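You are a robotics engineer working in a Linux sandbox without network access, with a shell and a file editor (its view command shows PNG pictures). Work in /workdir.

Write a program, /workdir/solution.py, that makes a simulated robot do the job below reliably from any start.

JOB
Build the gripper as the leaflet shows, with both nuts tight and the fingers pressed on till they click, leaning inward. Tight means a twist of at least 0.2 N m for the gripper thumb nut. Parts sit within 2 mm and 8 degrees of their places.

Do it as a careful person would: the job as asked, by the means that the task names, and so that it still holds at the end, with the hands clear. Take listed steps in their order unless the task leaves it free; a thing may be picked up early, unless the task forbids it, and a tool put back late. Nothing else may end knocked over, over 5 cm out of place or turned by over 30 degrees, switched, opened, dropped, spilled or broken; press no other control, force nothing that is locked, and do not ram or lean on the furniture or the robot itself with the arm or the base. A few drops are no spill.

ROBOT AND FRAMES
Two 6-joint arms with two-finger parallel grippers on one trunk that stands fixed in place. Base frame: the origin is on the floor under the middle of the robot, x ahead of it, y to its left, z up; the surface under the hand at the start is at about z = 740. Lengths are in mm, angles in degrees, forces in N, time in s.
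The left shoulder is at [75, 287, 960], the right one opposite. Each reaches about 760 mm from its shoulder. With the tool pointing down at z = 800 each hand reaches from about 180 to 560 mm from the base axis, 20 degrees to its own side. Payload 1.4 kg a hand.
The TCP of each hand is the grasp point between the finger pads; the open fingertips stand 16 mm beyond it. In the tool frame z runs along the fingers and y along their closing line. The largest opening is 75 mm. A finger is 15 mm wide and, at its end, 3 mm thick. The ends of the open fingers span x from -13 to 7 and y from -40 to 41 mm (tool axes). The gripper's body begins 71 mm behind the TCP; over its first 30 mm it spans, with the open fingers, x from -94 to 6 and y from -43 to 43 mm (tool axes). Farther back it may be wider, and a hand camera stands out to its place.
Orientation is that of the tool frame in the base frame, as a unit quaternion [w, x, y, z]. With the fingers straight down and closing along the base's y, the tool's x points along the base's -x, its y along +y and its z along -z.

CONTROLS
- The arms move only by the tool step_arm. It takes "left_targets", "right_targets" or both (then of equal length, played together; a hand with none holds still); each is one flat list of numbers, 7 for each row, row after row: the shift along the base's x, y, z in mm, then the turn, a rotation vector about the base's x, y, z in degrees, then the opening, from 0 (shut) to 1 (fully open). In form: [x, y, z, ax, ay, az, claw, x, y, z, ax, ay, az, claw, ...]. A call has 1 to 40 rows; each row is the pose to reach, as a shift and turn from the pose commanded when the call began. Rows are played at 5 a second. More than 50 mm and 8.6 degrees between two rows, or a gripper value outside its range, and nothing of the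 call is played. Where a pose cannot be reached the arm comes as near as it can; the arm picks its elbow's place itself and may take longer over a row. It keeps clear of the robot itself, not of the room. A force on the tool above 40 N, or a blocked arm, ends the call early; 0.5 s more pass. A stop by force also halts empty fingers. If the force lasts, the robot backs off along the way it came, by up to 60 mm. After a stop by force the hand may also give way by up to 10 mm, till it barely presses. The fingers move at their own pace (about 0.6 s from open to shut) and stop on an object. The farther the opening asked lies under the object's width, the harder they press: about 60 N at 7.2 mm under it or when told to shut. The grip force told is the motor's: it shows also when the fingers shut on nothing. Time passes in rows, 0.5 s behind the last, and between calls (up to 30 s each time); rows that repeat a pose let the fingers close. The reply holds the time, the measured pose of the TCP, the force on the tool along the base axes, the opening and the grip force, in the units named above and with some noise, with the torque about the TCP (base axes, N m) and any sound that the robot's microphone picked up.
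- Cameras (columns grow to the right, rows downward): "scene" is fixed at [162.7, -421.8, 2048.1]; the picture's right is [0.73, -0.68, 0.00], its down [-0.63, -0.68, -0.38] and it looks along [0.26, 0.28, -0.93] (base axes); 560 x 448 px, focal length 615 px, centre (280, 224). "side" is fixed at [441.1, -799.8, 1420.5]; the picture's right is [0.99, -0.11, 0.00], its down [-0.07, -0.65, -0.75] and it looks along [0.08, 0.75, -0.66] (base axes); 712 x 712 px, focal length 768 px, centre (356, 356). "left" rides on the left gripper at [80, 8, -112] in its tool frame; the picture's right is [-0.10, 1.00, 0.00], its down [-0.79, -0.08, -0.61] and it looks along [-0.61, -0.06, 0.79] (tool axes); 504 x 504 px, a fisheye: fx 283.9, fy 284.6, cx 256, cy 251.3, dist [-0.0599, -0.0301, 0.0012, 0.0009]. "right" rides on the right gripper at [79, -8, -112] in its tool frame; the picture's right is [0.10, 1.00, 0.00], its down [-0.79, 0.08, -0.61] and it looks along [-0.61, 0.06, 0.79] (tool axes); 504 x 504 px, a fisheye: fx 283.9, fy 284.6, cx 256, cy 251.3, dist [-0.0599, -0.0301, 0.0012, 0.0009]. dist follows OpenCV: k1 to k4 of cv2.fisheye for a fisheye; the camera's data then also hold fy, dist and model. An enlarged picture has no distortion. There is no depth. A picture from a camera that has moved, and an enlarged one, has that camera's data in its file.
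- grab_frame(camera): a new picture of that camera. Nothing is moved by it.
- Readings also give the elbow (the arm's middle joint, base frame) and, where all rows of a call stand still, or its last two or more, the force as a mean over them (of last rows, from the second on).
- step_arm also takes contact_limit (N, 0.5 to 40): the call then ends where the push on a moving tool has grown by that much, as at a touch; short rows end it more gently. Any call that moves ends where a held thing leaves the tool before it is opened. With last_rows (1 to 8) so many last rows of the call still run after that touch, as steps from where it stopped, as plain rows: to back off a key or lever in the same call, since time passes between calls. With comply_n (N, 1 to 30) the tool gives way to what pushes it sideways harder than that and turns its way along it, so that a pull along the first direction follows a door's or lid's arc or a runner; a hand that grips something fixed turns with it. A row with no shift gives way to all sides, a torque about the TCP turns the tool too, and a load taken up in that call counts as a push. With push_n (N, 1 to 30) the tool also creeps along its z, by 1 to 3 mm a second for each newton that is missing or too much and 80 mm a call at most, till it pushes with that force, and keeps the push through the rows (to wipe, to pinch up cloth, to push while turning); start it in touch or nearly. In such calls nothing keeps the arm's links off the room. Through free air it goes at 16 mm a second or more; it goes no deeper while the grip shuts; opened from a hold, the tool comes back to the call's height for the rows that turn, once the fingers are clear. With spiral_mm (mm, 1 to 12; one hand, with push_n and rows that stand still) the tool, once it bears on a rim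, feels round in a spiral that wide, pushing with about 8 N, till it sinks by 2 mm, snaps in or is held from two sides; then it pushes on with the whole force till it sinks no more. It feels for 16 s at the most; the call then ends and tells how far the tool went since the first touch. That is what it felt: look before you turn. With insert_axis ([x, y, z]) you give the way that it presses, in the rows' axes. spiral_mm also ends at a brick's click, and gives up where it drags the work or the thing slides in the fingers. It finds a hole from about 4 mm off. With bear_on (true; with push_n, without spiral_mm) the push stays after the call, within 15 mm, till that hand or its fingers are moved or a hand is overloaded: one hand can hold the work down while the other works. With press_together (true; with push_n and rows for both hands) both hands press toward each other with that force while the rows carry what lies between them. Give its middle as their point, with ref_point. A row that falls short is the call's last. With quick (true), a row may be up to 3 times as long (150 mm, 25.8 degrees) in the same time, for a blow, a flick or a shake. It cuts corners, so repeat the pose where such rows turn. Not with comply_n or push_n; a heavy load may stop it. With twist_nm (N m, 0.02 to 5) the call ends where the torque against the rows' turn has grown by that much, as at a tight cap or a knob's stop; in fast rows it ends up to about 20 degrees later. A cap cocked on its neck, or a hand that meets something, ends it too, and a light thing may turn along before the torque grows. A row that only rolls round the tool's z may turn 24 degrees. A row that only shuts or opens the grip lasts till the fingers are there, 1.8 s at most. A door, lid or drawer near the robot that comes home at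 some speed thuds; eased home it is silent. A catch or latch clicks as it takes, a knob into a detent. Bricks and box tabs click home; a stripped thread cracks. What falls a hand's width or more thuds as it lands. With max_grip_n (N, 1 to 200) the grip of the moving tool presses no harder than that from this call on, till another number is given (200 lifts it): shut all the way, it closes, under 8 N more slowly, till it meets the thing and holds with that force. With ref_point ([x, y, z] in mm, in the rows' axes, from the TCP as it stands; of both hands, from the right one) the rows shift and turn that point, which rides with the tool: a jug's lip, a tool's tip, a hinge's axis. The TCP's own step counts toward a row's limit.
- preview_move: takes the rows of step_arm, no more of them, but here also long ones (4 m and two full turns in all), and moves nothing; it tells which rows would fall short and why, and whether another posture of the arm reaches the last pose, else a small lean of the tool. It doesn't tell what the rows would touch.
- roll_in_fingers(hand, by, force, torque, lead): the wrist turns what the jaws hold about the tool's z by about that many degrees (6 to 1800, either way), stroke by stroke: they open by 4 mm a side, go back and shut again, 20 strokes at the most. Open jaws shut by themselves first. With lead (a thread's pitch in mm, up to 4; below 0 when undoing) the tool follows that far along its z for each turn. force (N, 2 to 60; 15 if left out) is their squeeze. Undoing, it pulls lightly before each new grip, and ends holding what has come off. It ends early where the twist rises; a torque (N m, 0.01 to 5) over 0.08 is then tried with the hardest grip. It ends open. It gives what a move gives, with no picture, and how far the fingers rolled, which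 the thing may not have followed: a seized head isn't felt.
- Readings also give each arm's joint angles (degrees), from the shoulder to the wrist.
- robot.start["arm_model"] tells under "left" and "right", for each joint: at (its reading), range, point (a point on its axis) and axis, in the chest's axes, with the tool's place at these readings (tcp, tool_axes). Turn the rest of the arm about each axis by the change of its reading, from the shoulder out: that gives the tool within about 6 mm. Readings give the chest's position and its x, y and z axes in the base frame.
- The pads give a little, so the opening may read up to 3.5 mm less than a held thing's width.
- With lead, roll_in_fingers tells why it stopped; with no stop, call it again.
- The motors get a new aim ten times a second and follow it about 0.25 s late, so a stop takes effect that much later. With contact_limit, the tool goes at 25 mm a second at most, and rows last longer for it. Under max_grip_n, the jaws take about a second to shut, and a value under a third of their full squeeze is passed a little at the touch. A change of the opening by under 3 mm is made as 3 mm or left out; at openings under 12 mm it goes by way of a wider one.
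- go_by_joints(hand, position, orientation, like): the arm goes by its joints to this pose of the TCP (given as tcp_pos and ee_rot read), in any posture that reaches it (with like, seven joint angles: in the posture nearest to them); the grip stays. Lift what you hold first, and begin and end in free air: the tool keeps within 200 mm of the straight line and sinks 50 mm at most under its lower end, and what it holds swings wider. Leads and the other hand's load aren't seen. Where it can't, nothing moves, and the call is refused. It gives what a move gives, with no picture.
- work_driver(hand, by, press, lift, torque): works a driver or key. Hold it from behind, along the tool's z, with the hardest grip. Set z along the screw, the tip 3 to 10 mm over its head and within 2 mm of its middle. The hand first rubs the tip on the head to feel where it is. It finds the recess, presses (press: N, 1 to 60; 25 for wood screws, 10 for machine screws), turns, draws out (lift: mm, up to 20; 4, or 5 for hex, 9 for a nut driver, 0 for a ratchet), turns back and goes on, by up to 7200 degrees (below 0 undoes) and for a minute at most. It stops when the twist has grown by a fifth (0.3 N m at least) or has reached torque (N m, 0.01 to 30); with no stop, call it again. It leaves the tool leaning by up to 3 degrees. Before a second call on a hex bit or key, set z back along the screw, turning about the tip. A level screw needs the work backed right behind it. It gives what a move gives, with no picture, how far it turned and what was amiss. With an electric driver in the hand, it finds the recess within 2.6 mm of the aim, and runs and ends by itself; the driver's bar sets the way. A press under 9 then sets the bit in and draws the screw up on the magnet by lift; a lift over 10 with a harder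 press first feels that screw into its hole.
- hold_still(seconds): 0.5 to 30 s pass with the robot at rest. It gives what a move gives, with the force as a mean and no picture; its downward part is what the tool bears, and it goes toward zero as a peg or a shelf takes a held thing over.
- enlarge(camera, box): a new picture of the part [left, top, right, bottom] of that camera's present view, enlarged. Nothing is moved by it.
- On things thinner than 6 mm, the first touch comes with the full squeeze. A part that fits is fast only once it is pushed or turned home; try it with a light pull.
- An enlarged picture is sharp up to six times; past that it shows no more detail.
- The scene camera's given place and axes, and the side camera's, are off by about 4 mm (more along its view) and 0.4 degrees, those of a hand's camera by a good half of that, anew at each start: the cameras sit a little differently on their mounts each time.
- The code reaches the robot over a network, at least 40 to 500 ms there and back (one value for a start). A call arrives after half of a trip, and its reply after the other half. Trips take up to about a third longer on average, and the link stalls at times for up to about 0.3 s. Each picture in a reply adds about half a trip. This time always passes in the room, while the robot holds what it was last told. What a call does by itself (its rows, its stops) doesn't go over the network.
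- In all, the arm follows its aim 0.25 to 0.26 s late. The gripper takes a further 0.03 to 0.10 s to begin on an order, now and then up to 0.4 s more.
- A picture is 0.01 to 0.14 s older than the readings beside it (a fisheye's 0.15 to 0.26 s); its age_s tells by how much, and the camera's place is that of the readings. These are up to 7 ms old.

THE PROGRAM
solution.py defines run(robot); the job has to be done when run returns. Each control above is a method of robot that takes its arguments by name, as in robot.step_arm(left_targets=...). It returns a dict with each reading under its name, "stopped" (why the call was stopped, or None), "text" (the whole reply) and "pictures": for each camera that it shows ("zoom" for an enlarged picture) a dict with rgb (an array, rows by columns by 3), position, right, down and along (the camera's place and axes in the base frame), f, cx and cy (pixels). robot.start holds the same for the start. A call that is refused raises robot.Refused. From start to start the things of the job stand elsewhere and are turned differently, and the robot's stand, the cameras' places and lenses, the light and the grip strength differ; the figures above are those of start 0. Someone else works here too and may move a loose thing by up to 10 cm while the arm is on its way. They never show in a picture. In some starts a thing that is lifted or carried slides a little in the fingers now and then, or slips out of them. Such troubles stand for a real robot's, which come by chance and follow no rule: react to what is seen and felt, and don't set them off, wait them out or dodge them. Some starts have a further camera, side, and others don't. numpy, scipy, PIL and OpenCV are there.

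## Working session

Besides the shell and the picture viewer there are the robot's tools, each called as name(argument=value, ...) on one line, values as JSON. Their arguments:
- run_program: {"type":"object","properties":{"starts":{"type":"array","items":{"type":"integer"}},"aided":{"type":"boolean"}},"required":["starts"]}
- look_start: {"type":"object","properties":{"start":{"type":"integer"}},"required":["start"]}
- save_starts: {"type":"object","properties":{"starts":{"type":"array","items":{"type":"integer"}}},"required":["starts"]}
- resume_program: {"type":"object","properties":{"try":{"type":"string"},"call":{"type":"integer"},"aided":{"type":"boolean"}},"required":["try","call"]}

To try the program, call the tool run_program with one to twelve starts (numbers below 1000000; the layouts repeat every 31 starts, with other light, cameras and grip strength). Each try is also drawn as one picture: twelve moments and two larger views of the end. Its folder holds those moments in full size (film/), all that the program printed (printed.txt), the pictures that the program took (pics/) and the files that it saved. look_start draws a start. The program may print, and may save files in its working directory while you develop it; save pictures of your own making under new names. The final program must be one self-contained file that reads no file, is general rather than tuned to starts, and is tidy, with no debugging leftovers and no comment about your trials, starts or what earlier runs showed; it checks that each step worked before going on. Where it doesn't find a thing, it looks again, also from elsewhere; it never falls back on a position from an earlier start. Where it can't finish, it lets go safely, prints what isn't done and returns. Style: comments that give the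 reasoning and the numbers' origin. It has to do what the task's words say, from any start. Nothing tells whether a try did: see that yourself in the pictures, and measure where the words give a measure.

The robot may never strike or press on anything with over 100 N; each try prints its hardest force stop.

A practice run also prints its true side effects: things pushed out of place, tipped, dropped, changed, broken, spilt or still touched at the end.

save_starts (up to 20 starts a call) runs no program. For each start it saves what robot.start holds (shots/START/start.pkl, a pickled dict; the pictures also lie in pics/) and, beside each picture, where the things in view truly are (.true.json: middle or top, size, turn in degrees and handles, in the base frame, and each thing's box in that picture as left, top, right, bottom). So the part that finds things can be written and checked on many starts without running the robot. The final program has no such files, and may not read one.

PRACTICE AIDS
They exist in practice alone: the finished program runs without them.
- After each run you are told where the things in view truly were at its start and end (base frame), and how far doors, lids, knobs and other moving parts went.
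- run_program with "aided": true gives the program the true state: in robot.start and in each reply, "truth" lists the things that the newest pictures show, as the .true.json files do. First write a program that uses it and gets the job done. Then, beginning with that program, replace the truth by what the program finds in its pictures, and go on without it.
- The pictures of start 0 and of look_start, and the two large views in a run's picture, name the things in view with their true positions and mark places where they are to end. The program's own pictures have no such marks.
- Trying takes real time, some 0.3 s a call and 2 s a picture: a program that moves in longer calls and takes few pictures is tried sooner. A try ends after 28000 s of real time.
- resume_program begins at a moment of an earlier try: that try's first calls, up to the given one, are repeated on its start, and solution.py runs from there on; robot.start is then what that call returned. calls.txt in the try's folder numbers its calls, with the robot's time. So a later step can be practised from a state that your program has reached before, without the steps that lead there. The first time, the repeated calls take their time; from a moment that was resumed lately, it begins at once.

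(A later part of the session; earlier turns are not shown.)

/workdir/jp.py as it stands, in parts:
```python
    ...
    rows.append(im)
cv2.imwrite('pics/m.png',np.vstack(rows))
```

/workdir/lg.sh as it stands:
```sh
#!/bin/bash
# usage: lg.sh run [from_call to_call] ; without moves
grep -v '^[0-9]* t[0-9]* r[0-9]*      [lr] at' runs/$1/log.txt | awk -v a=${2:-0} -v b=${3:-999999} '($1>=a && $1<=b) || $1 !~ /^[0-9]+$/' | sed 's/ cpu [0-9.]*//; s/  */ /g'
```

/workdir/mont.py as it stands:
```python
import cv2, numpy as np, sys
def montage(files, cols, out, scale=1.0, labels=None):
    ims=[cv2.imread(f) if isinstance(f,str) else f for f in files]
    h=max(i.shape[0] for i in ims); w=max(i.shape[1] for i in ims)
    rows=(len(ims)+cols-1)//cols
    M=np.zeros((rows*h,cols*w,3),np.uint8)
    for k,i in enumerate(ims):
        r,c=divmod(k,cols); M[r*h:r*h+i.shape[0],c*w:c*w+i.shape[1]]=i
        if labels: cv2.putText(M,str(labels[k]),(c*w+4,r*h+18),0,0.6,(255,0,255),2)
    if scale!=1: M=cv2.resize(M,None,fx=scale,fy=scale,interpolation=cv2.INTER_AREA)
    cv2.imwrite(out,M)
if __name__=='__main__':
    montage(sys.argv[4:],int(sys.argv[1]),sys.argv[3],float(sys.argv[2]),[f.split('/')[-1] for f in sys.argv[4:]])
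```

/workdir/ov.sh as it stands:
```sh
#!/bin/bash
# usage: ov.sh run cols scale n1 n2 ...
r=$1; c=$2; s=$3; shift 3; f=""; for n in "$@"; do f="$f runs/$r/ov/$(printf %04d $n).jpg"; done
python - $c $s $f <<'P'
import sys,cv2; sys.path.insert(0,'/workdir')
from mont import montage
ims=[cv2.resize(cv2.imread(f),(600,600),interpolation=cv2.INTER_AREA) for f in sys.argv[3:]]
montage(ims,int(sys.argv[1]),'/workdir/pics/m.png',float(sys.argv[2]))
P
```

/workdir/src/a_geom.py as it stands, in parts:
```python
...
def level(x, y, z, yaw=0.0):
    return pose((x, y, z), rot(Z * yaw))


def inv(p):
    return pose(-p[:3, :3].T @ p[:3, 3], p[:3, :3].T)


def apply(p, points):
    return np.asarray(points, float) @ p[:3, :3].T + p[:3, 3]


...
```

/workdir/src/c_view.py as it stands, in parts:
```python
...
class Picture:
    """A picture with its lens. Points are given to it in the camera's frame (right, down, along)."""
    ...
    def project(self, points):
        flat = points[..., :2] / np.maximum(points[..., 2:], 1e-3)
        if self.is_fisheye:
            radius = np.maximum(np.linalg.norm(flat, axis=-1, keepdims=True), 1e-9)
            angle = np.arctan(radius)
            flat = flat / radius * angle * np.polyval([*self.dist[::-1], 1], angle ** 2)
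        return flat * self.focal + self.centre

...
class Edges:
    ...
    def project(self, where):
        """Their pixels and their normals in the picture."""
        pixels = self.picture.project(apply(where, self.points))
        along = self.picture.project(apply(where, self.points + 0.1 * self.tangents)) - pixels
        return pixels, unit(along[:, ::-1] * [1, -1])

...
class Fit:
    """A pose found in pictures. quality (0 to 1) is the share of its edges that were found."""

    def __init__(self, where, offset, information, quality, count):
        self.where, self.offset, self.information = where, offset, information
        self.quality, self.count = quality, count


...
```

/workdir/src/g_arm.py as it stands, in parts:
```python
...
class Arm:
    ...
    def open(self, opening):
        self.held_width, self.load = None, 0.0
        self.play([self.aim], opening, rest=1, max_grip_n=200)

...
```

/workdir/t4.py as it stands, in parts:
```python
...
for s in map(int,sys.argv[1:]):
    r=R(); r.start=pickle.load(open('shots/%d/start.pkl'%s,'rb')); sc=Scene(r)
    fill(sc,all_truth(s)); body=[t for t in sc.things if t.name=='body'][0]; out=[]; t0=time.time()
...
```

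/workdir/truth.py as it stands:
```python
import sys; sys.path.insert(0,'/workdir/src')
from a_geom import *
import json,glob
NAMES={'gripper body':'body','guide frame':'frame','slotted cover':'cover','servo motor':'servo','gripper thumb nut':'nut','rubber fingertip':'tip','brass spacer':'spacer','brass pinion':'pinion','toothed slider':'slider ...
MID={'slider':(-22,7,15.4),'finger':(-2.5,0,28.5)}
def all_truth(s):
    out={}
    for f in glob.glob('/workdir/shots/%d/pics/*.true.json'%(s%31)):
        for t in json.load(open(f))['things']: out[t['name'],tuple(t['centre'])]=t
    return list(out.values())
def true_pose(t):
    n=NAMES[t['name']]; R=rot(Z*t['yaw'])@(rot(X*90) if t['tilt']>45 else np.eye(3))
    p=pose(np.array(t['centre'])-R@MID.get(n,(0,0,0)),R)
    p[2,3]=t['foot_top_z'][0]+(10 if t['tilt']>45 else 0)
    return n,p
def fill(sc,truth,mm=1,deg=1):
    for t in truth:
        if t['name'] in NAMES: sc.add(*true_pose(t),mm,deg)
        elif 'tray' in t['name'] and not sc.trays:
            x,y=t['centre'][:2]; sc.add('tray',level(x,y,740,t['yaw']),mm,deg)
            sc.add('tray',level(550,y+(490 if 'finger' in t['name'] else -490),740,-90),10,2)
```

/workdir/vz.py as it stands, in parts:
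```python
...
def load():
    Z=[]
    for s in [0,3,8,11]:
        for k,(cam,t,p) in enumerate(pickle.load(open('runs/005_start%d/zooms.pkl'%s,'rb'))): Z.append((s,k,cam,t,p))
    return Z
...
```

View /workdir/runs/023_start0/film.png

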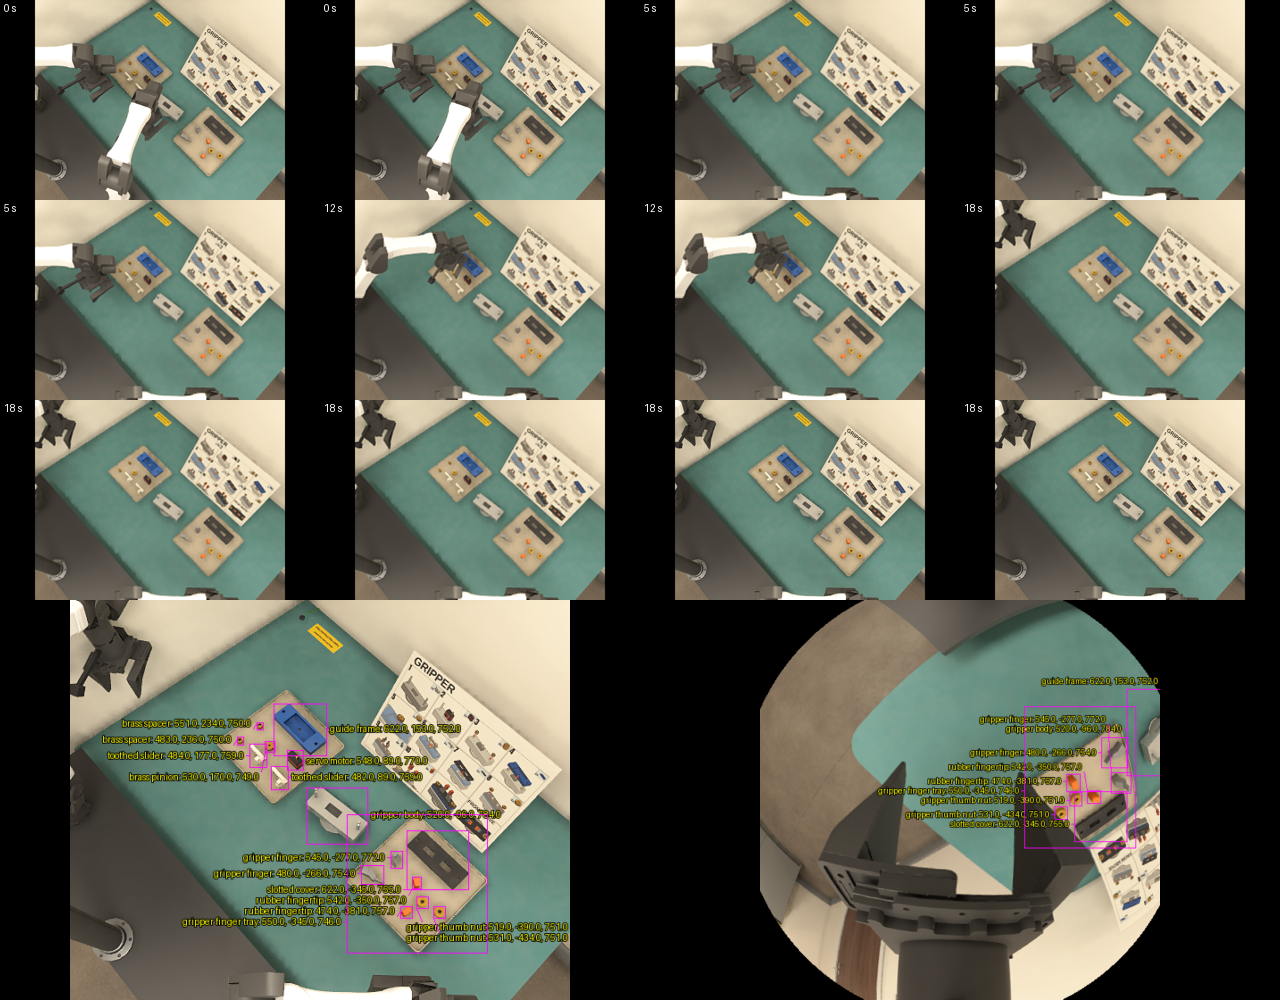

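```bash
cd /workdir && cat > an11.py <<'E'
import sys; sys.path.insert(0,'src')
from c_view import *
import pickle
from truth import *
from mont import montage
np.set_printoptions(precision=0,suppress=True,linewidth=170)
ims=[]
for s in range(31):
    st=pickle.load(open('shots/%d/start.pkl'%s,'rb')); out=[]
    trs=[t for t in all_truth(s) if 'tray' in t['name']]
    y0=np.mean([t['centre'][1]+(245 if 'finger' in t['name'] else -245) for t in trs])
    p=Picture(st['pictures']['scene'])
    xs,ys=np.meshgrid(np.arange(1000,0,-4.),np.arange(900,-900,-4.),indexing='ij')
    px=p.project(apply(inv(p.told),np.stack([xs,ys,740+0*xs],-1)))
    im=cv2.remap(p.rgb,px.astype(np.float32),None,cv2.INTER_LINEAR)
    f=im.astype(float); teal=(f[...,1]>1.15*f[...,0])&(f[...,1]>40)
    cols=np.flatnonzero(teal.sum(0)>15); rows=np.flatnonzero(teal.sum(1)>25)
    print(s,'y0 %.0f'%y0,'mat y',ys[0,cols[0]],ys[0,cols[-1]],'x',xs[rows[0],0],xs[rows[-1],0],'cam',p.told[:3,3],p.focal[0].round(),p.size,'left-y0 %.0f'%(ys[0,cols[0]]-y0))
    im=cv2.cvtColor(im,cv2.COLOR_RGB2BGR); cv2.putText(im,str(s),(5,20),0,0.7,(0,255,255),2); ims.append(im)
rows=[np.hstack(ims[i:i+4]) for i in range(0,16,4)]
cv2.imwrite('pics/m.png',np.vstack(rows))
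E
python an11.py
```

```text
0 y0 -91 mat y 516.0 -676.0 x 944.0 168.0 cam [ 163. -422. 2048.] 615.0 [560 448] left-y0 607
1 y0 -100 mat y 408.0 -664.0 x 944.0 160.0 cam [ 296.   87. 1762.] 615.0 [560 448] left-y0 508
2 y0 -50 mat y 564.0 -596.0 x 940.0 156.0 cam [ 254. -239. 1828.] 587.0 [560 448] left-y0 614
3 y0 -91 mat y 504.0 -612.0 x 948.0 168.0 cam [ 285. -186. 1761.] 574.0 [560 448] left-y0 595
4 y0 0 mat y 600.0 -516.0 x 956.0 164.0 cam [ 214. -121. 1854.] 615.0 [560 448] left-y0 600
5 y0 6 mat y 612.0 -572.0 x 948.0 144.0 cam [ 377.   44. 1897.] 562.0 [560 448] left-y0 606
6 y0 -100 mat y 500.0 -684.0 x 944.0 168.0 cam [ 113. -396. 2051.] 615.0 [560 448] left-y0 600
7 y0 50 mat y 636.0 -524.0 x 928.0 164.0 cam [  34.  101. 2176.] 615.0 [560 448] left-y0 586
8 y0 0 mat y 604.0 -560.0 x 920.0 160.0 cam [  46.  234. 2167.] 615.0 [560 448] left-y0 604
9 y0 0 mat y 600.0 -568.0 x 924.0 148.0 cam [ 257.  270. 1845.] 536.0 [560 448] left-y0 600
10 y0 0 mat y 540.0 -588.0 x 944.0 128.0 cam [ 467.  116. 1789.] 455.0 [560 448] left-y0 540
11 y0 0 mat y 612.0 -580.0 x 940.0 148.0 cam [ 131. -262. 2115.] 615.0 [560 448] left-y0 612
12 y0 -54 mat y 552.0 -624.0 x 944.0 176.0 cam [ -25.   32. 2142.] 615.0 [560 448] left-y0 606
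13 y0 -50 mat y 568.0 -616.0 x 940.0 148.0 cam [ 252. -105. 1860.] 523.0 [560 448] left-y0 618
14 y0 0 mat y 480.0 -568.0 x 828.0 136.0 cam [ 756.   51. 1736.] 602.0 [560 448] left-y0 480
15 y0 0 mat y 592.0 -592.0 x 948.0 156.0 cam [ 250.   49. 1879.] 495.0 [560 448] left-y0 592
16 y0 -50 mat y 540.0 -624.0 x 924.0 140.0 cam [ 267.  119. 1866.] 512.0 [560 448] left-y0 590
17 y0 0 mat y 620.0 -548.0 x 944.0 152.0 cam [ 120. -110. 1823.] 492.0 [560 448] left-y0 620
18 y0 0 mat y 632.0 -512.0 x 940.0 148.0 cam [ 264. -299. 1742.] 544.0 [560 448] left-y0 632
19 y0 100 mat y 708.0 -476.0 x 948.0 160.0 cam [ 244.   78. 1796.] 460.0 [560 448] left-y0 608
20 y0 0 mat y 632.0 -568.0 x 940.0 144.0 cam [ 176.  -60. 1845.] 472.0 [560 448] left-y0 632
21 y0 0 mat y 608.0 -532.0 x 940.0 144.0 cam [ 276. -342. 1736.] 517.0 [560 448] left-y0 608
22 y0 -50 mat y 500.0 -620.0 x 868.0 152.0 cam [ 593.  -84. 1786.] 522.0 [560 448] left-y0 550
23 y0 -1 mat y 604.0 -576.0 x 940.0 188.0 cam [  17.   15. 1486.] 217.0 [560 448] left-y0 605
24 y0 0 mat y 604.0 -568.0 x 948.0 152.0 cam [ 233. -138. 1767.] 428.0 [560 448] left-y0 604
25 y0 -100 mat y 420.0 -612.0 x 904.0 152.0 cam [ 285. -102. 1770.] 603.0 [560 448] left-y0 520
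26 y0 -100 mat y 420.0 -600.0 x 848.0 140.0 cam [ 555.  201. 1738.] 615.0 [560 448] left-y0 520
27 y0 0 mat y 628.0 -472.0 x 932.0 156.0 cam [ 235. -272. 1745.] 591.0 [560 448] left-y0 628
28 y0 -50 mat y 572.0 -572.0 x 948.0 152.0 cam [ 291. -270. 1789.] 576.0 [560 448] left-y0 622
29 y0 -100 mat y 524.0 -620.0 x 944.0 152.0 cam [ 297. -380. 1723.] 495.0 [560 448] left-y0 624
30 y0 50 mat y 668.0 -528.0 x 952.0 152.0 cam [ 588.  178. 2144.] 572.0 [560 448] left-y0 618
```

View /workdir/pics/m.png

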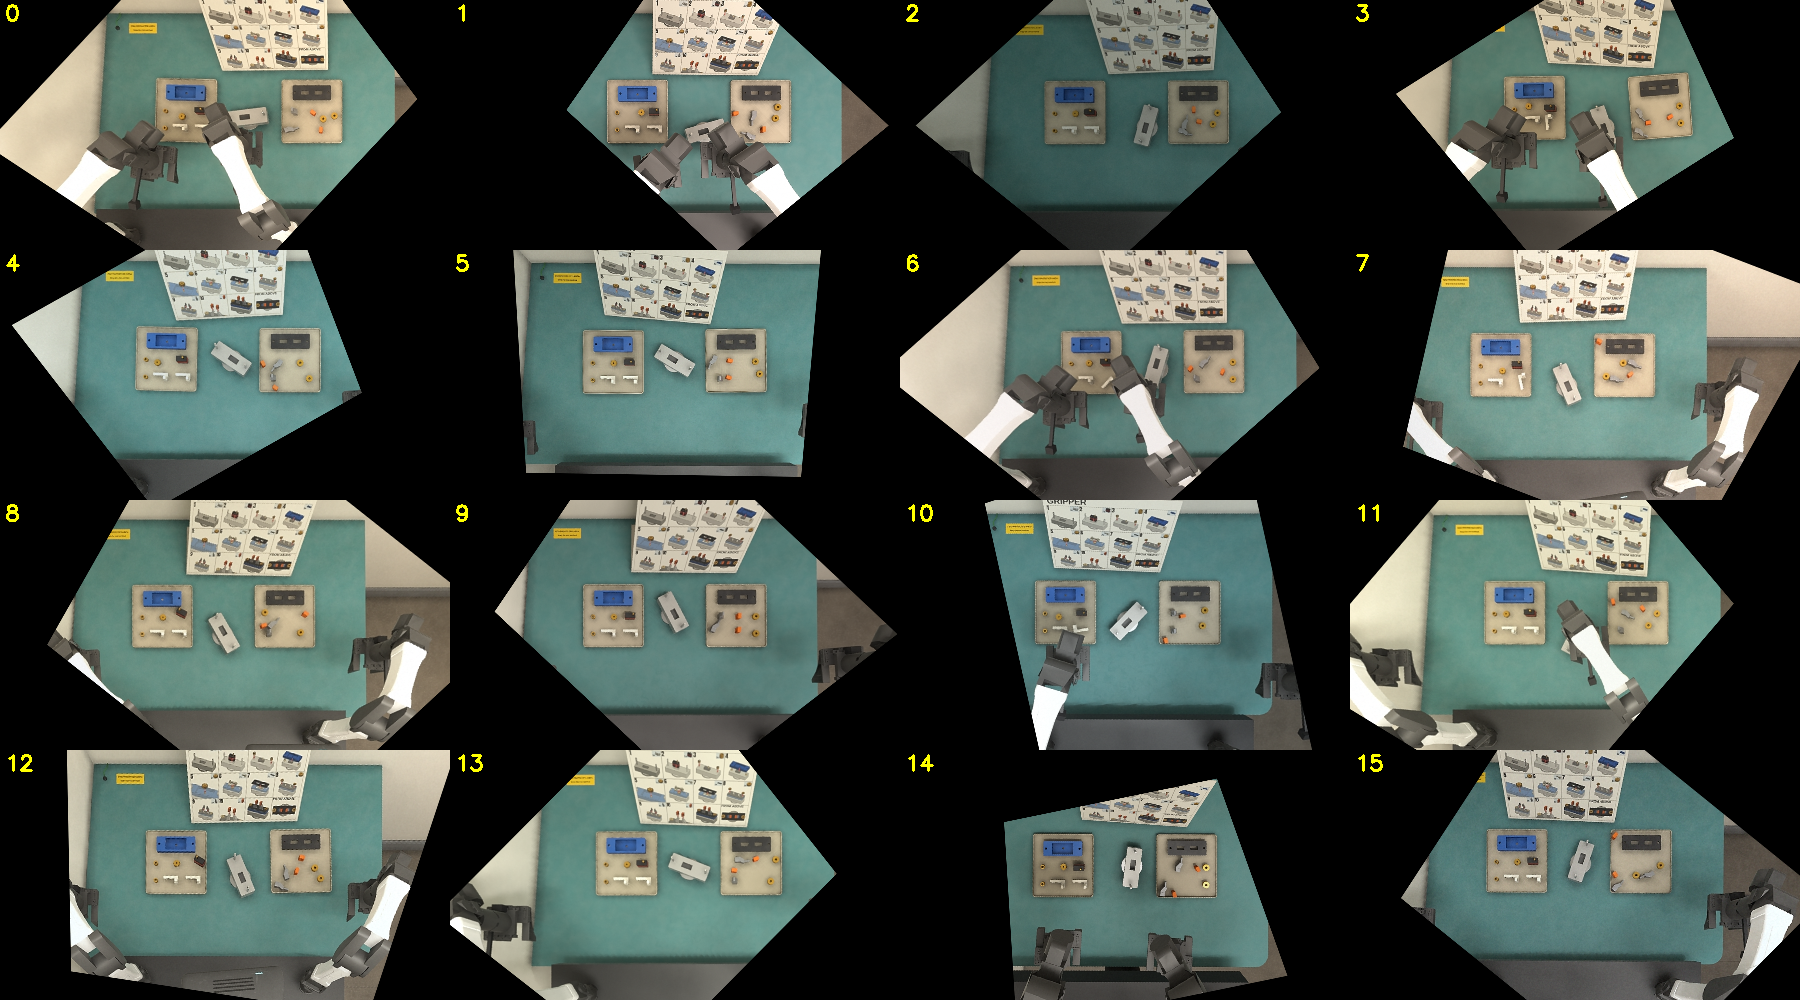

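```bash
cd /workdir && ./lg.sh 023_start5 340 525 | cut -c1-170 | grep -v CHECK | awk 'NR<=16 || (NR>=30 && NR<=62)'; echo; ./lg.sh 023_start11 1483 1610 | cut -c1-170 | head -30
```

```text
345 t342 r283 m56 frame +0 held q 0.69 n 235 d [0.04 -0.07 -0.07 -0.04 -0.08 0.06] sd [0.10 0.09 0.20] sw -0.3%
345 t342 r283 m57 body +3 q 0.85 n 48 d [0.76 0.49 0.01 0.00 0.01 0.37] sd [0.20 0.18 0.33] sw -0.1%
349 t345 r286 m58 frame +0 held q 0.69 n 235 d [0.03 -0.05 -0.04 -0.05 -0.08 0.04] sd [0.08 0.08 0.17] sw -0.3%
349 t345 r286 m59 body +3 q 0.85 n 44 d [-0.30 0.83 -0.11 0.04 0.06 -0.01] sd [0.17 0.15 0.31] sw -0.1%
366 t358 r301 m60 frame +0 held q 0.69 n 229 d [0.01 -0.08 0.07 -0.01 -0.03 0.08] sd [0.10 0.15 0.28] sw -0.3%
366 t358 r301 m61 body +3 q 0.77 n 97 d [0.69 -0.44 0.13 -0.12 0.03 0.17] sd [0.17 0.13 0.29] sw -0.1%
366 t358 r301 touched frame [0.06 -0.73 22.38 -0.68 -0.68 -0.30]
373 t365 r311 m62 frame +0 held q 0.69 n 229 d [0.01 -0.02 0.08 0.23 -0.10 -0.02] sd [0.11 0.15 0.29] sw -0.3%
373 t365 r311 m63 body +3 q 0.75 n 95 d [0.05 0.37 -0.20 -0.05 0.12 0.14] sd [0.17 0.13 0.29] sw -0.1%
373 t365 r311 touched frame [-0.36 -0.69 22.03 -0.58 -1.14 -0.21]
380 t373 r321 m64 frame +0 held q 0.68 n 228 d [0.01 -0.02 0.06 0.11 -0.06 0.00] sd [0.11 0.15 0.29] sw -0.3%
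380 t373 r321 m65 body +3 q 0.76 n 94 d [-0.18 0.17 -0.15 -0.07 0.11 0.23] sd [0.17 0.13 0.28] sw -0.1%
380 t373 r321 touched frame [-0.26 -0.90 21.84 -0.50 -1.35 -0.40]
387 t380 r331 m66 frame +0 held q 0.68 n 228 d [0.01 -0.05 0.40 -0.19 -0.03 0.06] sd [0.11 0.15 0.29] sw -0.3%
387 t380 r331 m67 body +3 q 0.79 n 94 d [0.07 -0.21 -0.00 -0.09 0.04 0.10] sd [0.17 0.13 0.28] sw -0.1%
387 t380 r331 touched frame [-0.11 -0.90 22.39 -0.48 -1.37 -0.44]
437 t424 r381 m79 body +3 q 0.74 n 84 d [0.36 -0.09 0.19 0.00 -0.07 0.42] sd [0.18 0.14 0.31] sw -0.2%
437 t424 r381 touched frame [-0.09 -0.02 35.45 -0.41 -0.21 -0.58]
445 t432 r391 m80 frame +0 held q 0.67 n 228 d [-0.03 0.03 0.02 0.20 0.18 -0.02] sd [0.11 0.15 0.29] sw -0.4%
445 t432 r391 m81 body +3 q 0.78 n 68 d [-0.21 0.00 0.03 -0.03 -0.17 -0.19] sd [0.16 0.14 0.30] sw -0.2%
445 t432 r391 touched frame [-0.19 0.92 35.30 -0.20 0.22 -0.27]
453 t440 r402 m82 frame +0 held q 0.68 n 229 d [0.01 0.09 0.14 0.20 -0.08 -0.15] sd [0.11 0.15 0.29] sw -0.4%
453 t440 r402 m83 body +3 q 0.77 n 80 d [0.13 -0.61 0.08 -0.15 0.06 -0.27] sd [0.18 0.14 0.31] sw -0.2%
453 t440 r402 touched frame [1.85 0.41 35.41 -0.00 -0.96 0.46]
461 t448 r412 m84 frame +0 held q 0.68 n 234 d [-0.01 -0.05 -0.06 -0.11 0.02 0.12] sd [0.11 0.15 0.29] sw -0.4%
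461 t448 r412 m85 body +3 q 0.72 n 60 d [0.22 -0.33 -0.03 0.15 -0.20 0.10] sd [0.16 0.15 0.30] sw -0.2%
461 t448 r412 touched frame [-1.17 0.92 35.38 -0.08 -0.32 0.68]
469 t456 r423 m86 frame +0 held q 0.69 n 232 d [-0.09 -0.03 0.03 -0.18 0.38 0.02] sd [0.11 0.15 0.29] sw -0.4%
469 t456 r423 m87 body +3 q 0.67 n 88 d [-0.74 0.26 -0.07 0.02 -0.30 0.91] sd [0.16 0.15 0.30] sw -0.2%
469 t456 r423 touched frame [-0.40 0.54 35.38 -0.08 1.10 -0.62]
477 t464 r436 m88 frame +0 held q 0.68 n 229 d [0.02 -0.13 -0.07 -0.17 -0.06 0.04] sd [0.11 0.15 0.29] sw -0.4%
477 t464 r436 m89 body +3 q 0.70 n 88 d [0.13 -0.13 0.10 0.13 -0.20 -0.01] sd [0.16 0.14 0.31] sw -0.2%
477 t464 r436 touched frame [-0.73 -0.17 34.79 -0.35 0.34 -0.61]
484 t471 r443 m90 body +3 q 0.74 n 150 d [0.61 -0.02 0.33 -0.06 0.04 -3.25] sd [0.24 0.20 0.30] sw -0.2%
485 t471 r444 m91 frame +0 held q 0.68 n 234 d [-0.02 0.09 -0.03 0.18 0.06 -0.07] sd [0.09 0.11 0.23] sw -0.4%
489 t475 r448 m92 frame +0 held q 0.69 n 236 d [0.03 -0.00 -0.01 -0.04 -0.07 0.01] sd [0.08 0.09 0.19] sw -0.4%
489 t475 r448 m93 body +3 q 0.85 n 50 d [0.67 0.30 0.10 -0.04 0.08 -0.09] sd [0.17 0.15 0.31] sw -0.2%
493 t478 r451 m94 frame +0 held q 0.68 n 236 d [0.02 -0.00 -0.02 -0.01 -0.05 -0.01] sd [0.07 0.08 0.17] sw -0.3%
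493 t478 r451 m95 body +3 q 0.83 n 50 d [0.13 0.15 0.05 0.02 0.13 -0.18] sd [0.15 0.13 0.29] sw -0.2%
523 t501 r477 m96 frame +0 held q 0.67 n 205 d [0.07 -0.17 -0.08 -0.31 -0.26 0.07] sd [0.09 0.15 0.29] sw -0.3%
523 t501 r477 m97 body +3 q 0.68 n 116 d [0.45 -0.09 -0.34 0.14 0.12 -0.40] sd [0.16 0.14 0.26] sw -0.2%
523 t501 r477 touched frame [0.43 -0.72 0.29 -0.94 -1.14 0.55]

1483 t1806 r1988 m263 tip +0 q 0.85 n 82 d [0.15 -0.37 -0.08 0.63 -0.01 -0.05] sd [0.12 0.43 0.51] sw -0.3%
1483 t1806 r1988 BUILT tip [0.10 -0.13 -0.03 0.59 -0.01 -0.08]
1483 t1806 r1988 PLAN tip right cost 7.91 width 13.00 goal 0 tilt 20.00 19.69
1485 t1812 r1992 m264 tip +0 q 0.60 n 77 d [0.22 0.29 0.42 0.02 -0.16 0.42] sd [0.47 0.18 0.57] sw -3.7%
1490 t1816 r1995 m265 tip +0 q 0.62 n 105 d [0.64 0.03 0.62 0.04 -0.21 -0.18] sd [0.32 0.14 0.31] sw -3.4%
1499 t1824 r2001 m266 tip +0 q 0.55 n 77 d [0.74 -0.25 0.48 -0.00 -0.13 -0.16] sd [0.28 0.13 0.23] sw -3.2%
1514 t1840 r2014 m267 tip +0 held q 0.69 n 36 d [0.82 -0.05 1.30 -0.28 0.76 -0.11] sd [0.41 0.14 0.31] sw -3.7%
1514 t1840 r2014 CHECKPOINT 1514 held tip
1516 t1846 r2023 m268 body +13 q 0.58 n 283 d [1.45 0.85 0.12 0.02 -0.12 -0.17] sd [0.22 0.23 0.28] sw 0.1%
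1517 t1846 r2024 m269 tip +0 held q 0.81 n 27 d [1.95 0.01 -1.72 -0.12 -2.58 0.29] sd [0.43 0.10 0.29] sw -3.5%
1523 t1852 r2032 m270 tip +0 held q 0.71 n 28 d [0.13 0.01 -0.09 0.21 -0.07 0.11] sd [0.31 0.08 0.22] sw -3.5%
1523 t1852 r2032 m271 body +13 q 0.47 n 263 d [0.28 0.19 -1.53 -0.03 0.05 -0.12] sd [0.23 0.21 0.23] sw 0.1%
1523 t1852 r2032 m272 finger +0 q 0.65 n 251 d [0.02 -0.21 0.42 0.12 -0.22 0.40] sd [0.29 0.11 0.34] sw -0.7%
1533 t1862 r2042 m273 tip +0 held q 0.80 n 26 d [0.08 0.02 -0.06 0.09 0.02 0.08] sd [0.25 0.08 0.19] sw -3.8%
1533 t1862 r2042 m274 body +13 q 0.46 n 267 d [0.60 0.01 -0.79 -0.04 -0.03 -0.24] sd [0.21 0.19 0.21] sw 0.1%
1533 t1862 r2043 m275 finger +0 q 0.68 n 207 d [0.18 -0.09 0.34 0.06 -0.16 0.02] sd [0.23 0.11 0.26] sw -0.9%
1544 t1872 r2063 m276 tip +0 held q 0.82 n 26 d [0.02 0.07 -0.01 -0.07 0.15 0.32] sd [0.34 0.09 0.27] sw -3.9%
1544 t1872 r2063 m277 body +13 q 0.48 n 266 d [-0.61 -0.06 -0.42 -0.13 0.03 -0.57] sd [0.22 0.20 0.18] sw 0.1%
1544 t1872 r2063 m278 finger +0 q 0.68 n 209 d [-0.02 0.05 0.11 -0.06 -0.01 0.27] sd [0.21 0.11 0.22] sw -1.1%
1544 t1872 r2063 touched tip [0.01 1.03 19.85 0.13 0.38 0.71]
1552 t1882 r2092 m279 tip +0 held q 0.79 n 26 d [-0.01 0.10 0.06 -0.11 -0.13 0.43] sd [0.35 0.10 0.28] sw -3.9%
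1552 t1882 r2092 m280 body +13 q 0.45 n 273 d [-0.44 0.41 -0.41 -0.06 0.09 -0.26] sd [0.22 0.20 0.20] sw 0.2%
1552 t1882 r2092 m281 finger +0 q 0.70 n 215 d [0.19 0.11 0.29 0.09 0.14 0.24] sd [0.20 0.11 0.21] sw -1.1%
1552 t1882 r2092 touched tip [1.51 1.33 19.42 0.50 -0.53 0.92]
1560 t1891 r2121 m282 tip +0 held q 0.82 n 26 d [0.11 -0.01 -0.13 0.17 -0.11 -0.05] sd [0.35 0.10 0.28] sw -3.9%
1560 t1891 r2121 m283 body +13 q 0.46 n 269 d [-0.29 -0.29 -0.34 -0.06 0.07 -0.12] sd [0.22 0.20 0.18] sw 0.2%
1560 t1891 r2121 m284 finger +0 q 0.70 n 216 d [0.12 -0.18 0.11 0.12 0.05 0.14] sd [0.20 0.11 0.20] sw -1.2%
1560 t1891 r2121 touched tip [1.79 1.15 19.19 0.93 -0.86 0.23]
1569 t1902 r2157 m285 tip +0 held q 0.84 n 27 d [-0.60 0.14 0.14 -0.37 -8.11 -0.13] sd [0.47 0.11 0.28] sw -3.9%
1569 t1902 r2158 m286 body +13 q 0.52 n 263 d [-1.06 -0.07 -0.43 -0.11 -0.02 0.21] sd [0.23 0.20 0.20] sw 0.2%
```

```bash
cd /workdir && ./ov.sh 023_start5 3 1 57 79 87 && cp pics/m.png pics/m1.png && ./ov.sh 023_start11 3 1 263 265 273 && python -c "
import cv2,numpy as np
cv2.imwrite('pics/m.png',np.vstack([cv2.imread('pics/m1.png'),cv2.imread('pics/m.png')]))"
```

```text
(no output)
```

View /workdir/pics/m.png

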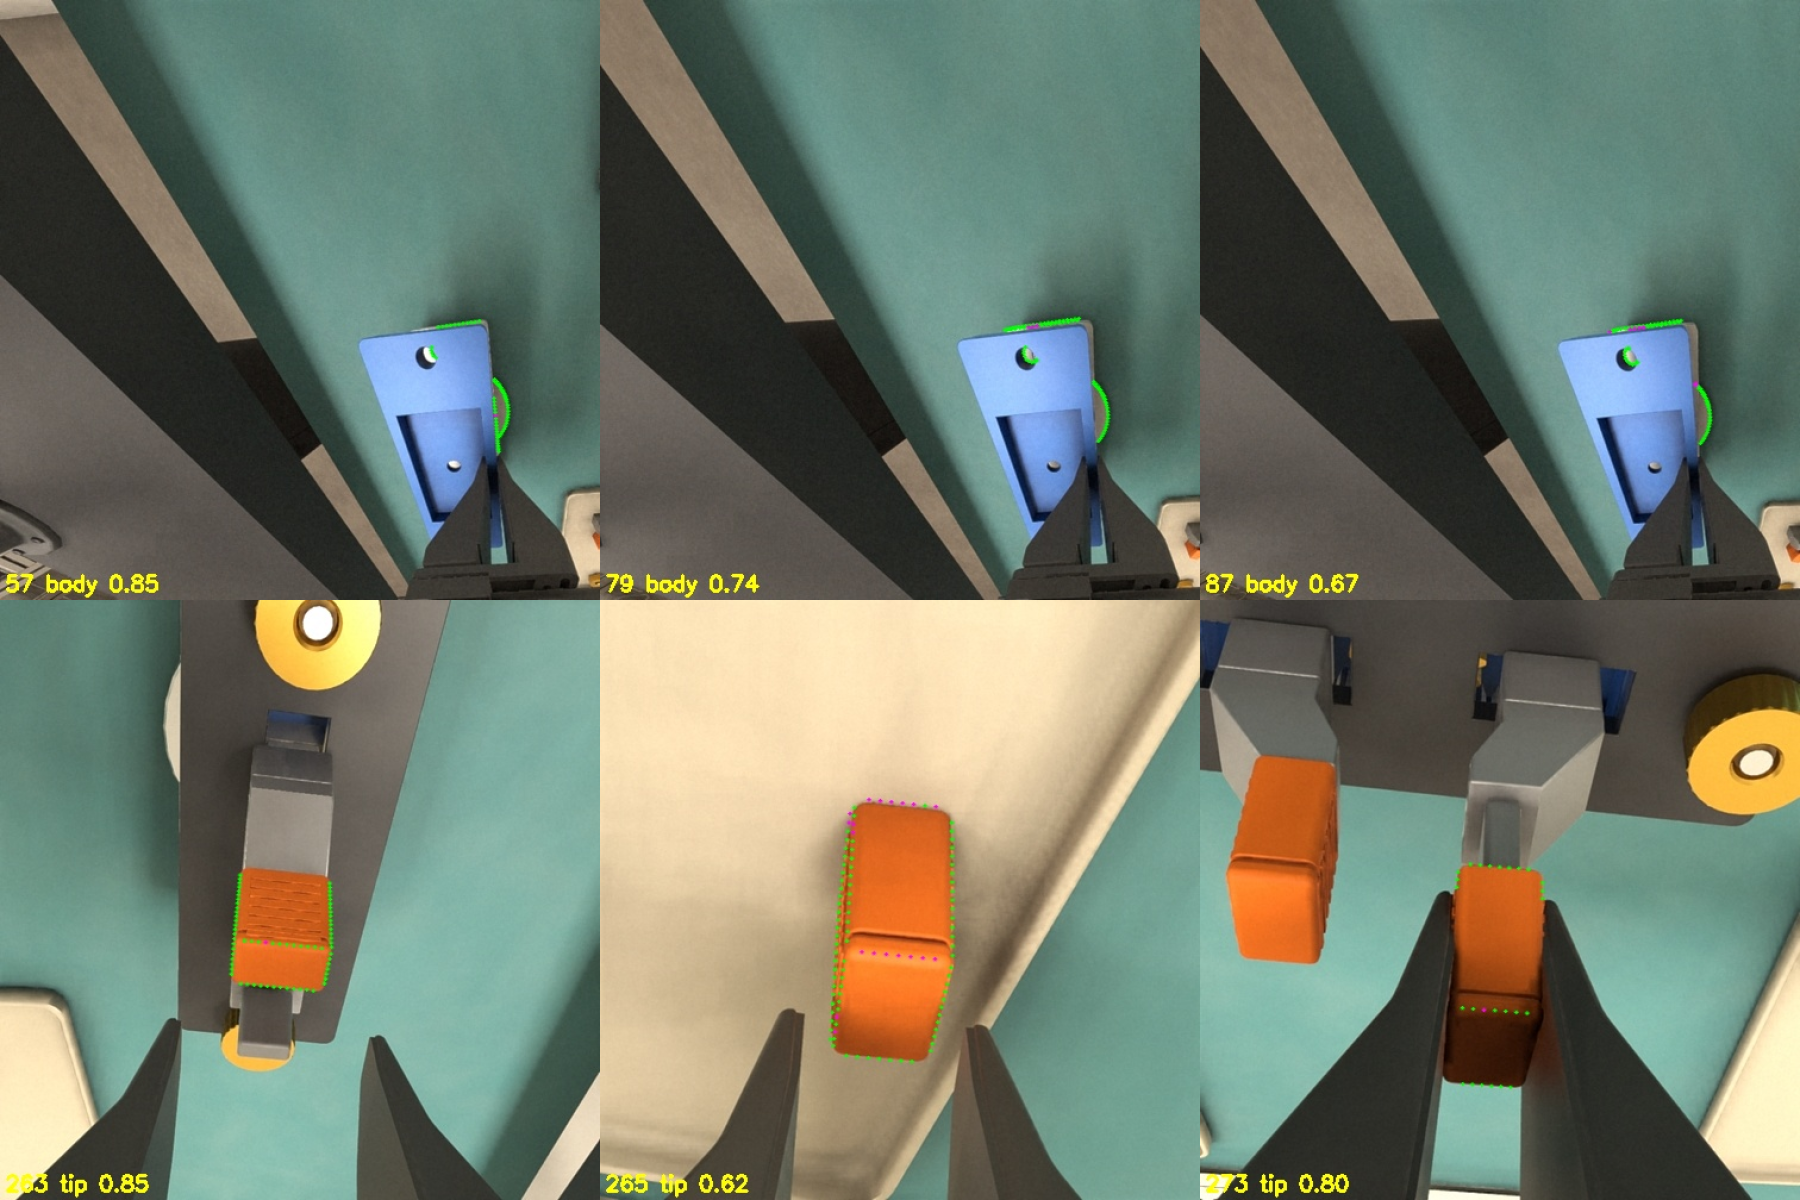

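```bash
cd /workdir && cat dimfit.py dims3.py; ls runs/023_start11/pics | tail -5; ls runs/023_start11/pics | wc -l; cat runs/023_start11/pics/$(ls runs/023_start11/pics | grep json | tail -1) | head -c 700; ./lg.sh 023_start5 401 437 | cut -c1-150
```

```text
import sys; sys.path.insert(0,'src')
from c_view import *
import pickle
from mont import montage
np.set_printoptions(precision=2,suppress=True,linewidth=150)
def draw(pic,E,where,sc=1.0,crop=True,im=None):
    if im is None: im=cv2.resize(pic.rgb[:,:,::-1],None,fx=sc,fy=sc,interpolation=cv2.INTER_CUBIC)
    px,n=E.project(where); off,w,best,_=E.match(where,1.2)
    px=(px+0.5)*sc-0.5
    for p,nn,b in zip(px,n,best):
        t=np.array([nn[1],-nn[0]])*1.5
        cv2.line(im,tuple(((p-t)*16).astype(int)),tuple(((p+t)*16).astype(int)),(0,255,0) if b>0.25 else (255,0,255),1,cv2.LINE_AA,4)
    if crop and len(px):
        a=np.maximum(px.min(0)-15,0).astype(int); b=(px.max(0)+15).astype(int)
        im=im[a[1]:b[1],a[0]:b[0]]
    return im
def coarse(pic,where,shape,reach_mm=24):
    E=Edges(pic,where,[(shape,np.eye(4))])
    c=apply(where,shape.middle); s=pic.focal[0]/c[2]; shrink=max(1,int(round(s*0.7))); reach=int(reach_mm*s/shrink)
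    S=E.shift_scores(where,shrink,reach); iy,ix=np.unravel_index(S.argmax(),S.shape)
    return shifted(where,np.array([ix-reach,iy-reach,0])*shrink/s)
def dimfit(make,p0,views,free,spreads=(6,4,3,2,2,1.5,1.2,1.2,1,1,1),sig=(10,10,3,.3,.3,1),dsig=3.0):
    """views: list of [pic, where]"""
    p=dict(p0); sh=make(p)
    for v in views: v[1]=coarse(v[0],v[1],sh)
    w0=[v[1].copy() for v in views]; acc=np.zeros((len(views),6))
    for it,sp in enumerate(spreads):
        sh=make(p); nv=len(views); n=6*nv+len(free)
        shs=[]
        for k in free:
            q=dict(p); q[k]+=1e-3; s2=make(q)
            if len(s2.points)!=len(sh.points):
                q[k]-=2e-3; s2=make(q); shs.append((s2,-1e-3))
            else: shs.append((s2,1e-3))
        H=np.zeros((n,n)); g=np.zeros(n); qual=[]
        for i,(pic,where) in enumerate(views):
            E=Edges(pic,where,[(sh,np.eye(4))],most=2000)
            off,w,best,nor=E.match(where,sp); J=np.zeros((len(E),n)); J[:,6*i:6*i+6]=E.rates(where,nor,sh.middle)
            px,_=E.project(where); eye=inv(where)[:3,3]; idx=E.index.astype(int)
            for k,(s2,d) in enumerate(shs):
                if len(s2.points)!=len(sh.points): continue
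                J[:,6*nv+k]=np.sum((pic.project(apply(where,s2.edge_points(eye)[0][idx]))-px)*nor,1)/d
            H+=J.T@(J*w[:,None])/sp**2; g+=J.T@(off*w)/sp**2; qual.append(best.mean())
            P=1/np.array(sig,float)**2; H[6*i:6*i+6,6*i:6*i+6]+=np.diag(P); g[6*i:6*i+6]-=P*acc[i]
        for k,nm in enumerate(free): H[6*nv+k,6*nv+k]+=1/dsig**2; g[6*nv+k]-=(p[nm]-p0[nm])/dsig**2
        d=np.linalg.solve(H,g)*1.3
        for i,v in enumerate(views):
            e=d[6*i:6*i+6]; acc[i]+=e; v[1]=v[1]@shifted(turned(np.eye(4),e[3:],sh.middle),e[:3])
        for k,nm in enumerate(free): p[nm]+=d[6*nv+k]
    sd=np.sqrt(np.diag(np.linalg.inv(H)))[6*nv:]
    print(' '.join('%s=%.2f(%.2f)'%(k,p[k],s) for k,s in zip(free,sd)),'q',np.array(qual))
    return p,make(p)
def views_of(name,make_pose,cams=('side','scene'),skip=()):
    from vz import load
    V=[]
    for s,k,cam,t,pd in load():
        if t['name']==name and cam in cams and (s,k) not in skip:
            pic=Picture(pd); V.append([pic,inv(pic.told)@make_pose(t)])
    return V
def show(V,sh,out,sc,cols=4,size=None):
    ims=[draw(v[0],Edges(v[0],v[1],[(sh,np.eye(4))],most=2000),v[1],sc) for v in V]
    montage(ims,cols,out)
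def upright(t): return level(t['centre'][0],t['centre'][1],t['foot_top_z'][0],t['yaw'])
from dimfit import *
ims=[]
def add(V,sh,idx,sc):
    for i in idx: ims.append(draw(V[i][0],Edges(V[i][0],V[i][1],[(sh,np.eye(4))],most=2000),V[i][1],sc))
sig=(10,10,2,.3,.3,1); sp=(4,3,3,2,2,1.5,1.2,1.2,1,1,1)
def spacer(p): return Shape([cylinder(0,0,p['D'],0,p['h'],.5)],[cylinder(0,0,p['d'],0,p['h']-.6),cylinder(0,0,p['d2'],p['h']-.6,p['h'])])
V=views_of('brass spacer',upright); p0=dict(D=16,h=12,d=8.8,d2=10.2)
p,sh=dimfit(spacer,p0,V,list(p0),sig=sig,spreads=sp); add(V,sh,[0,5],3)
def nut(p): return Shape([cylinder(0,0,p['D'],p['z0'],p['h'],0),cylinder(0,0,14,0,p['z0'])],[cylinder(0,0,p['d'],5,p['h']-.7),cylinder(0,0,p['d2'],p['h']-.7,p['h'])])
V=views_of('gripper thumb nut',upright); p0=dict(D=26,h=14,z0=4,d=8.8,d2=10.2)
p,sh=dimfit(nut,p0,V,['D','z0','d','d2'],sig=sig,spreads=sp); add(V,sh,[0,5],2)
def tip(p): return Shape([box(-p['x'],p['x'],-p['y'],p['y'],0,p['h'],1.5,1.2)],pitch=1.5)
V=views_of('rubber fingertip',upright); p0=dict(x=6.5,y=10.5,h=26)
p,sh=dimfit(tip,p0,V,list(p0),sig=sig,spreads=sp); add(V,sh,[1,4],2)
def pinion(p):
    teeth=[Prism([[p['r0']-.6,-p['w0']],[p['r1'],-p['w1']],[p['r1'],p['w1']],[p['r0']-.6,p['w0']]],0,p['h'],frame=level(0,0,0,22.5*k+p['ph'])) for k in range(16)]
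    return Shape([cylinder(0,0,2*p['r0'],0,p['h'])]+teeth,[cylinder(0,0,p['d'],0,p['h'])])
V=views_of('brass pinion',upright); p0=dict(r0=10.1,r1=13.5,w0=1.5,w1=.45,h=10,d=6.3,ph=0)
p,sh=dimfit(pinion,p0,V,list(p0),sig=sig,spreads=sp[2:]); add(V,sh,[0,3],2.3)
montage(ims,4,'pics/m.png')
967_zoom.png
992_zoom.json
992_zoom.png
994_zoom.json
994_zoom.png
402
{"position": [464.8, -212.1, 909.1], "right": [0.8988, 0.4358, 0.0483], "down": [0.3061, -0.7026, 0.6424], "along": [0.3138, -0.5625, -0.7649], "f": 645.9, "cx": 229.3, "cy": 373.1, "age_s": 0.195}401 t394 r350 m70 frame +0 held q 0.68 n 228 d [-0.02 -0.03 0.12 -0.07 0.16 -0.02] sd [0.11 0.15 0.30] sw -0.4%
401 t394 r350 m71 body +3 q 0.77 n 90 d [0.08 -0.07 -0.06 -0.04 0.08 0.04] sd [0.17 0.13 0.28] sw -0.1%
401 t394 r350 touched frame [-0.23 -1.00 21.96 -0.41 -1.65 -0.62]
409 t403 r359 m72 body +3 q 0.70 n 352 d [-1.44 -0.72 -0.01 0.02 -0.10 -0.81] sd [0.17 0.18 0.26] sw -0.2%
410 t403 r360 m73 frame +0 held q 0.71 n 236 d [0.00 0.03 -0.29 0.03 -0.03 -0.05] sd [0.10 0.11 0.23] sw -0.4%
416 t408 r365 m74 frame +0 held q 0.69 n 236 d [-0.01 0.01 -0.12 -0.04 0.05 0.00] sd [0.08 0.09 0.19] sw -0.4%
416 t408 r365 m75 body +3 q 0.75 n 69 d [-0.88 0.69 0.04 -0.03 -0.20 0.12] sd [0.17 0.17 0.33] sw -0.2%
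425 t415 r371 m76 frame +0 held q 0.69 n 236 d [-0.01 0.01 -0.09 -0.02 0.09 0.01] sd [0.08 0.08 0.17] sw -0.4%
425 t415 r371 m77 body +3 q 0.78 n 56 d [0.29 -0.41 0.32 -0.11 -0.17 2.42] sd [0.19 0.16 0.32] sw -0.2%
437 t424 r381 m78 frame +0 held q 0.68 n 228 d [0.01 0.02 -0.09 0.21 0.01 0.00] sd [0.10 0.15 0.28] sw -0.4%
437 t424 r381 m79 body +3 q 0.74 n 84 d [0.36 -0.09 0.19 0.00 -0.07 0.42] sd [0.18 0.14 0.31] sw -0.2%
437 t424 r381 touched frame [-0.09 -0.02 35.45 -0.41 -0.21 -0.58]
```

```bash
cd /workdir && for r in 11 5; do ./lg.sh 023_start$r | grep -E ' tip \+0 q' | cut -c1-140; done; cat > dims4.py <<'E'
from dimfit import *
import json
def pic(run,call):
    d=json.load(open('runs/%s/pics/%03d_zoom.json'%(run,call))); d['rgb']=cv2.imread('runs/%s/pics/%03d_zoom.png'%(run,call))[:,:,::-1].copy(); return Picture(d)
E
ls runs/023_start11/pics | grep -E '^148[0-9]|^149'
```

```text
1398 t1718 r1829 m244 tip +0 q 0.83 n 82 d [0.50 0.13 0.17 -0.03 -0.06 0.19] sd [0.30 0.31 0.61] sw -0.2%
1404 t1723 r1832 m245 tip +0 q 0.72 n 82 d [-0.53 -0.45 -0.05 -0.10 -0.05 -0.02] sd [0.22 0.22 0.36] sw -0.5%
1409 t1727 r1835 m246 tip +0 q 0.69 n 82 d [-0.04 0.51 -0.13 -0.10 -0.07 0.05] sd [0.19 0.19 0.26] sw -0.6%
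1483 t1806 r1988 m263 tip +0 q 0.85 n 82 d [0.15 -0.37 -0.08 0.63 -0.01 -0.05] sd [0.12 0.43 0.51] sw -0.3%
1485 t1812 r1992 m264 tip +0 q 0.60 n 77 d [0.22 0.29 0.42 0.02 -0.16 0.42] sd [0.47 0.18 0.57] sw -3.7%
1490 t1816 r1995 m265 tip +0 q 0.62 n 105 d [0.64 0.03 0.62 0.04 -0.21 -0.18] sd [0.32 0.14 0.31] sw -3.4%
1499 t1824 r2001 m266 tip +0 q 0.55 n 77 d [0.74 -0.25 0.48 -0.00 -0.13 -0.16] sd [0.28 0.13 0.23] sw -3.2%
1608 t1942 r2269 m298 tip +0 q 0.74 n 77 d [-1.72 -0.76 1.00 0.77 -6.07 1.01] sd [0.45 0.13 0.52] sw -4.8%
1544 t1643 r1830 m290 tip +0 q 0.78 n 77 d [-0.80 -0.09 -0.07 -0.08 0.04 0.77] sd [0.13 0.35 0.71] sw -2.4%
1550 t1647 r1833 m291 tip +0 q 0.64 n 105 d [-1.36 -0.12 -0.87 -0.11 0.21 -0.07] sd [0.12 0.25 0.41] sw -2.0%
1555 t1651 r1835 m292 tip +0 q 0.56 n 77 d [1.22 -0.29 0.46 -0.08 -0.10 -0.30] sd [0.12 0.22 0.32] sw -2.1%
1635 t1719 r1952 m309 tip +0 q 0.74 n 77 d [-1.29 -0.03 2.70 0.67 -4.07 1.96] sd [0.34 0.12 0.64] sw -3.4%
1637 t1723 r1956 m310 tip +0 q 0.82 n 82 d [-0.51 0.50 -0.06 -0.02 -0.01 0.49] sd [0.34 0.15 0.66] sw -0.6%
1642 t1727 r1959 m311 tip +0 q 0.70 n 82 d [0.17 -0.08 0.15 -0.04 -0.09 -0.05] sd [0.24 0.12 0.40] sw -0.6%
1647 t1730 r1961 m312 tip +0 q 0.70 n 82 d [-0.28 0.00 -0.11 -0.05 -0.04 -0.04] sd [0.21 0.11 0.30] sw -0.7%
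1720 t1800 r2092 m329 tip +0 q 0.84 n 82 d [-0.19 0.38 0.29 0.21 -0.28 0.05] sd [0.12 0.37 0.59] sw -0.9%
1490_zoom.json
1490_zoom.png
1493_zoom.json
1493_zoom.png
1494_zoom.json
1494_zoom.png
```

```bash
cd /workdir && for r in 11 5; do ls runs/023_start$r/pics | grep png | sed 's/_.*//' | sort -n | awk '$1>1380' | tr '\n' ' '; echo; grep -n enlarge runs/023_start$r/calls.txt | tail -42 | awk '{printf "%s ",$1}' | sed 's/[0-9]*://g'; echo; done
```

```text
1389 1392 1393 1405 1415 1436 1454 1462 1463 1465 1471 1476 1490 1493 1494 1500 1510 1537 1542 1550 1551 1553 1558 1567 1582 1585 1586 1592 1602 1613 1621 1629 1638 1649 1662 1668 1676 1677 
1294 1296 1301 1310 1323 1326 1327 1339 1348 1369 1387 1395 1396 1398 1404 1409 1423 1425 1426 1432 1442 1469 1474 1482 1483 1485 1490 1499 1514 1516 1517 1523 1533 1544 1552 1560 1569 1580 1593 1599 1607 1608 
1382 1394 1397 1417 1419 1425 1432 1443 1445 1446 1452 1458 1480 1497 1505 1506 1508 1514 1521 1533 1536 1537 1548 1557 1579 1599 1607 1608 1610 1617 1622 1634 1636 1637 1643 1653 1686 1693 1701 1702 1704 1709 1714 1731 1733 1734 1741 1749 1767 1779 1787 1788 
1387 1393 1415 1432 1440 1441 1443 1449 1456 1467 1470 1471 1482 1491 1513 1533 1541 1542 1544 1550 1555 1567 1569 1570 1576 1586 1619 1626 1634 1635 1637 1642 1647 1663 1665 1666 1673 1681 1699 1711 1719 1720 
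```

```bash
cd /workdir && cat >> dims4.py <<'E'
L=[('023_start11',[1465,1471,1476],level(564,-263,744,-51)),('023_start11',[1553,1558,1567],level(590,-147,744,99)),
   ('023_start5',[1610,1617,1622],level(555,-212,744,167)),('023_start5',[1704,1709,1714],level(489,-208,744,160))]
ims=[]
for run,cs,P in L:
    for c in cs:
        p=pic(run,c); ims.append(cv2.resize(p.rgb[:,:,::-1],(450,450),interpolation=cv2.INTER_AREA))
montage(ims,4,'pics/m.png')
E
python dims4.py
```

```text
(no output)
```

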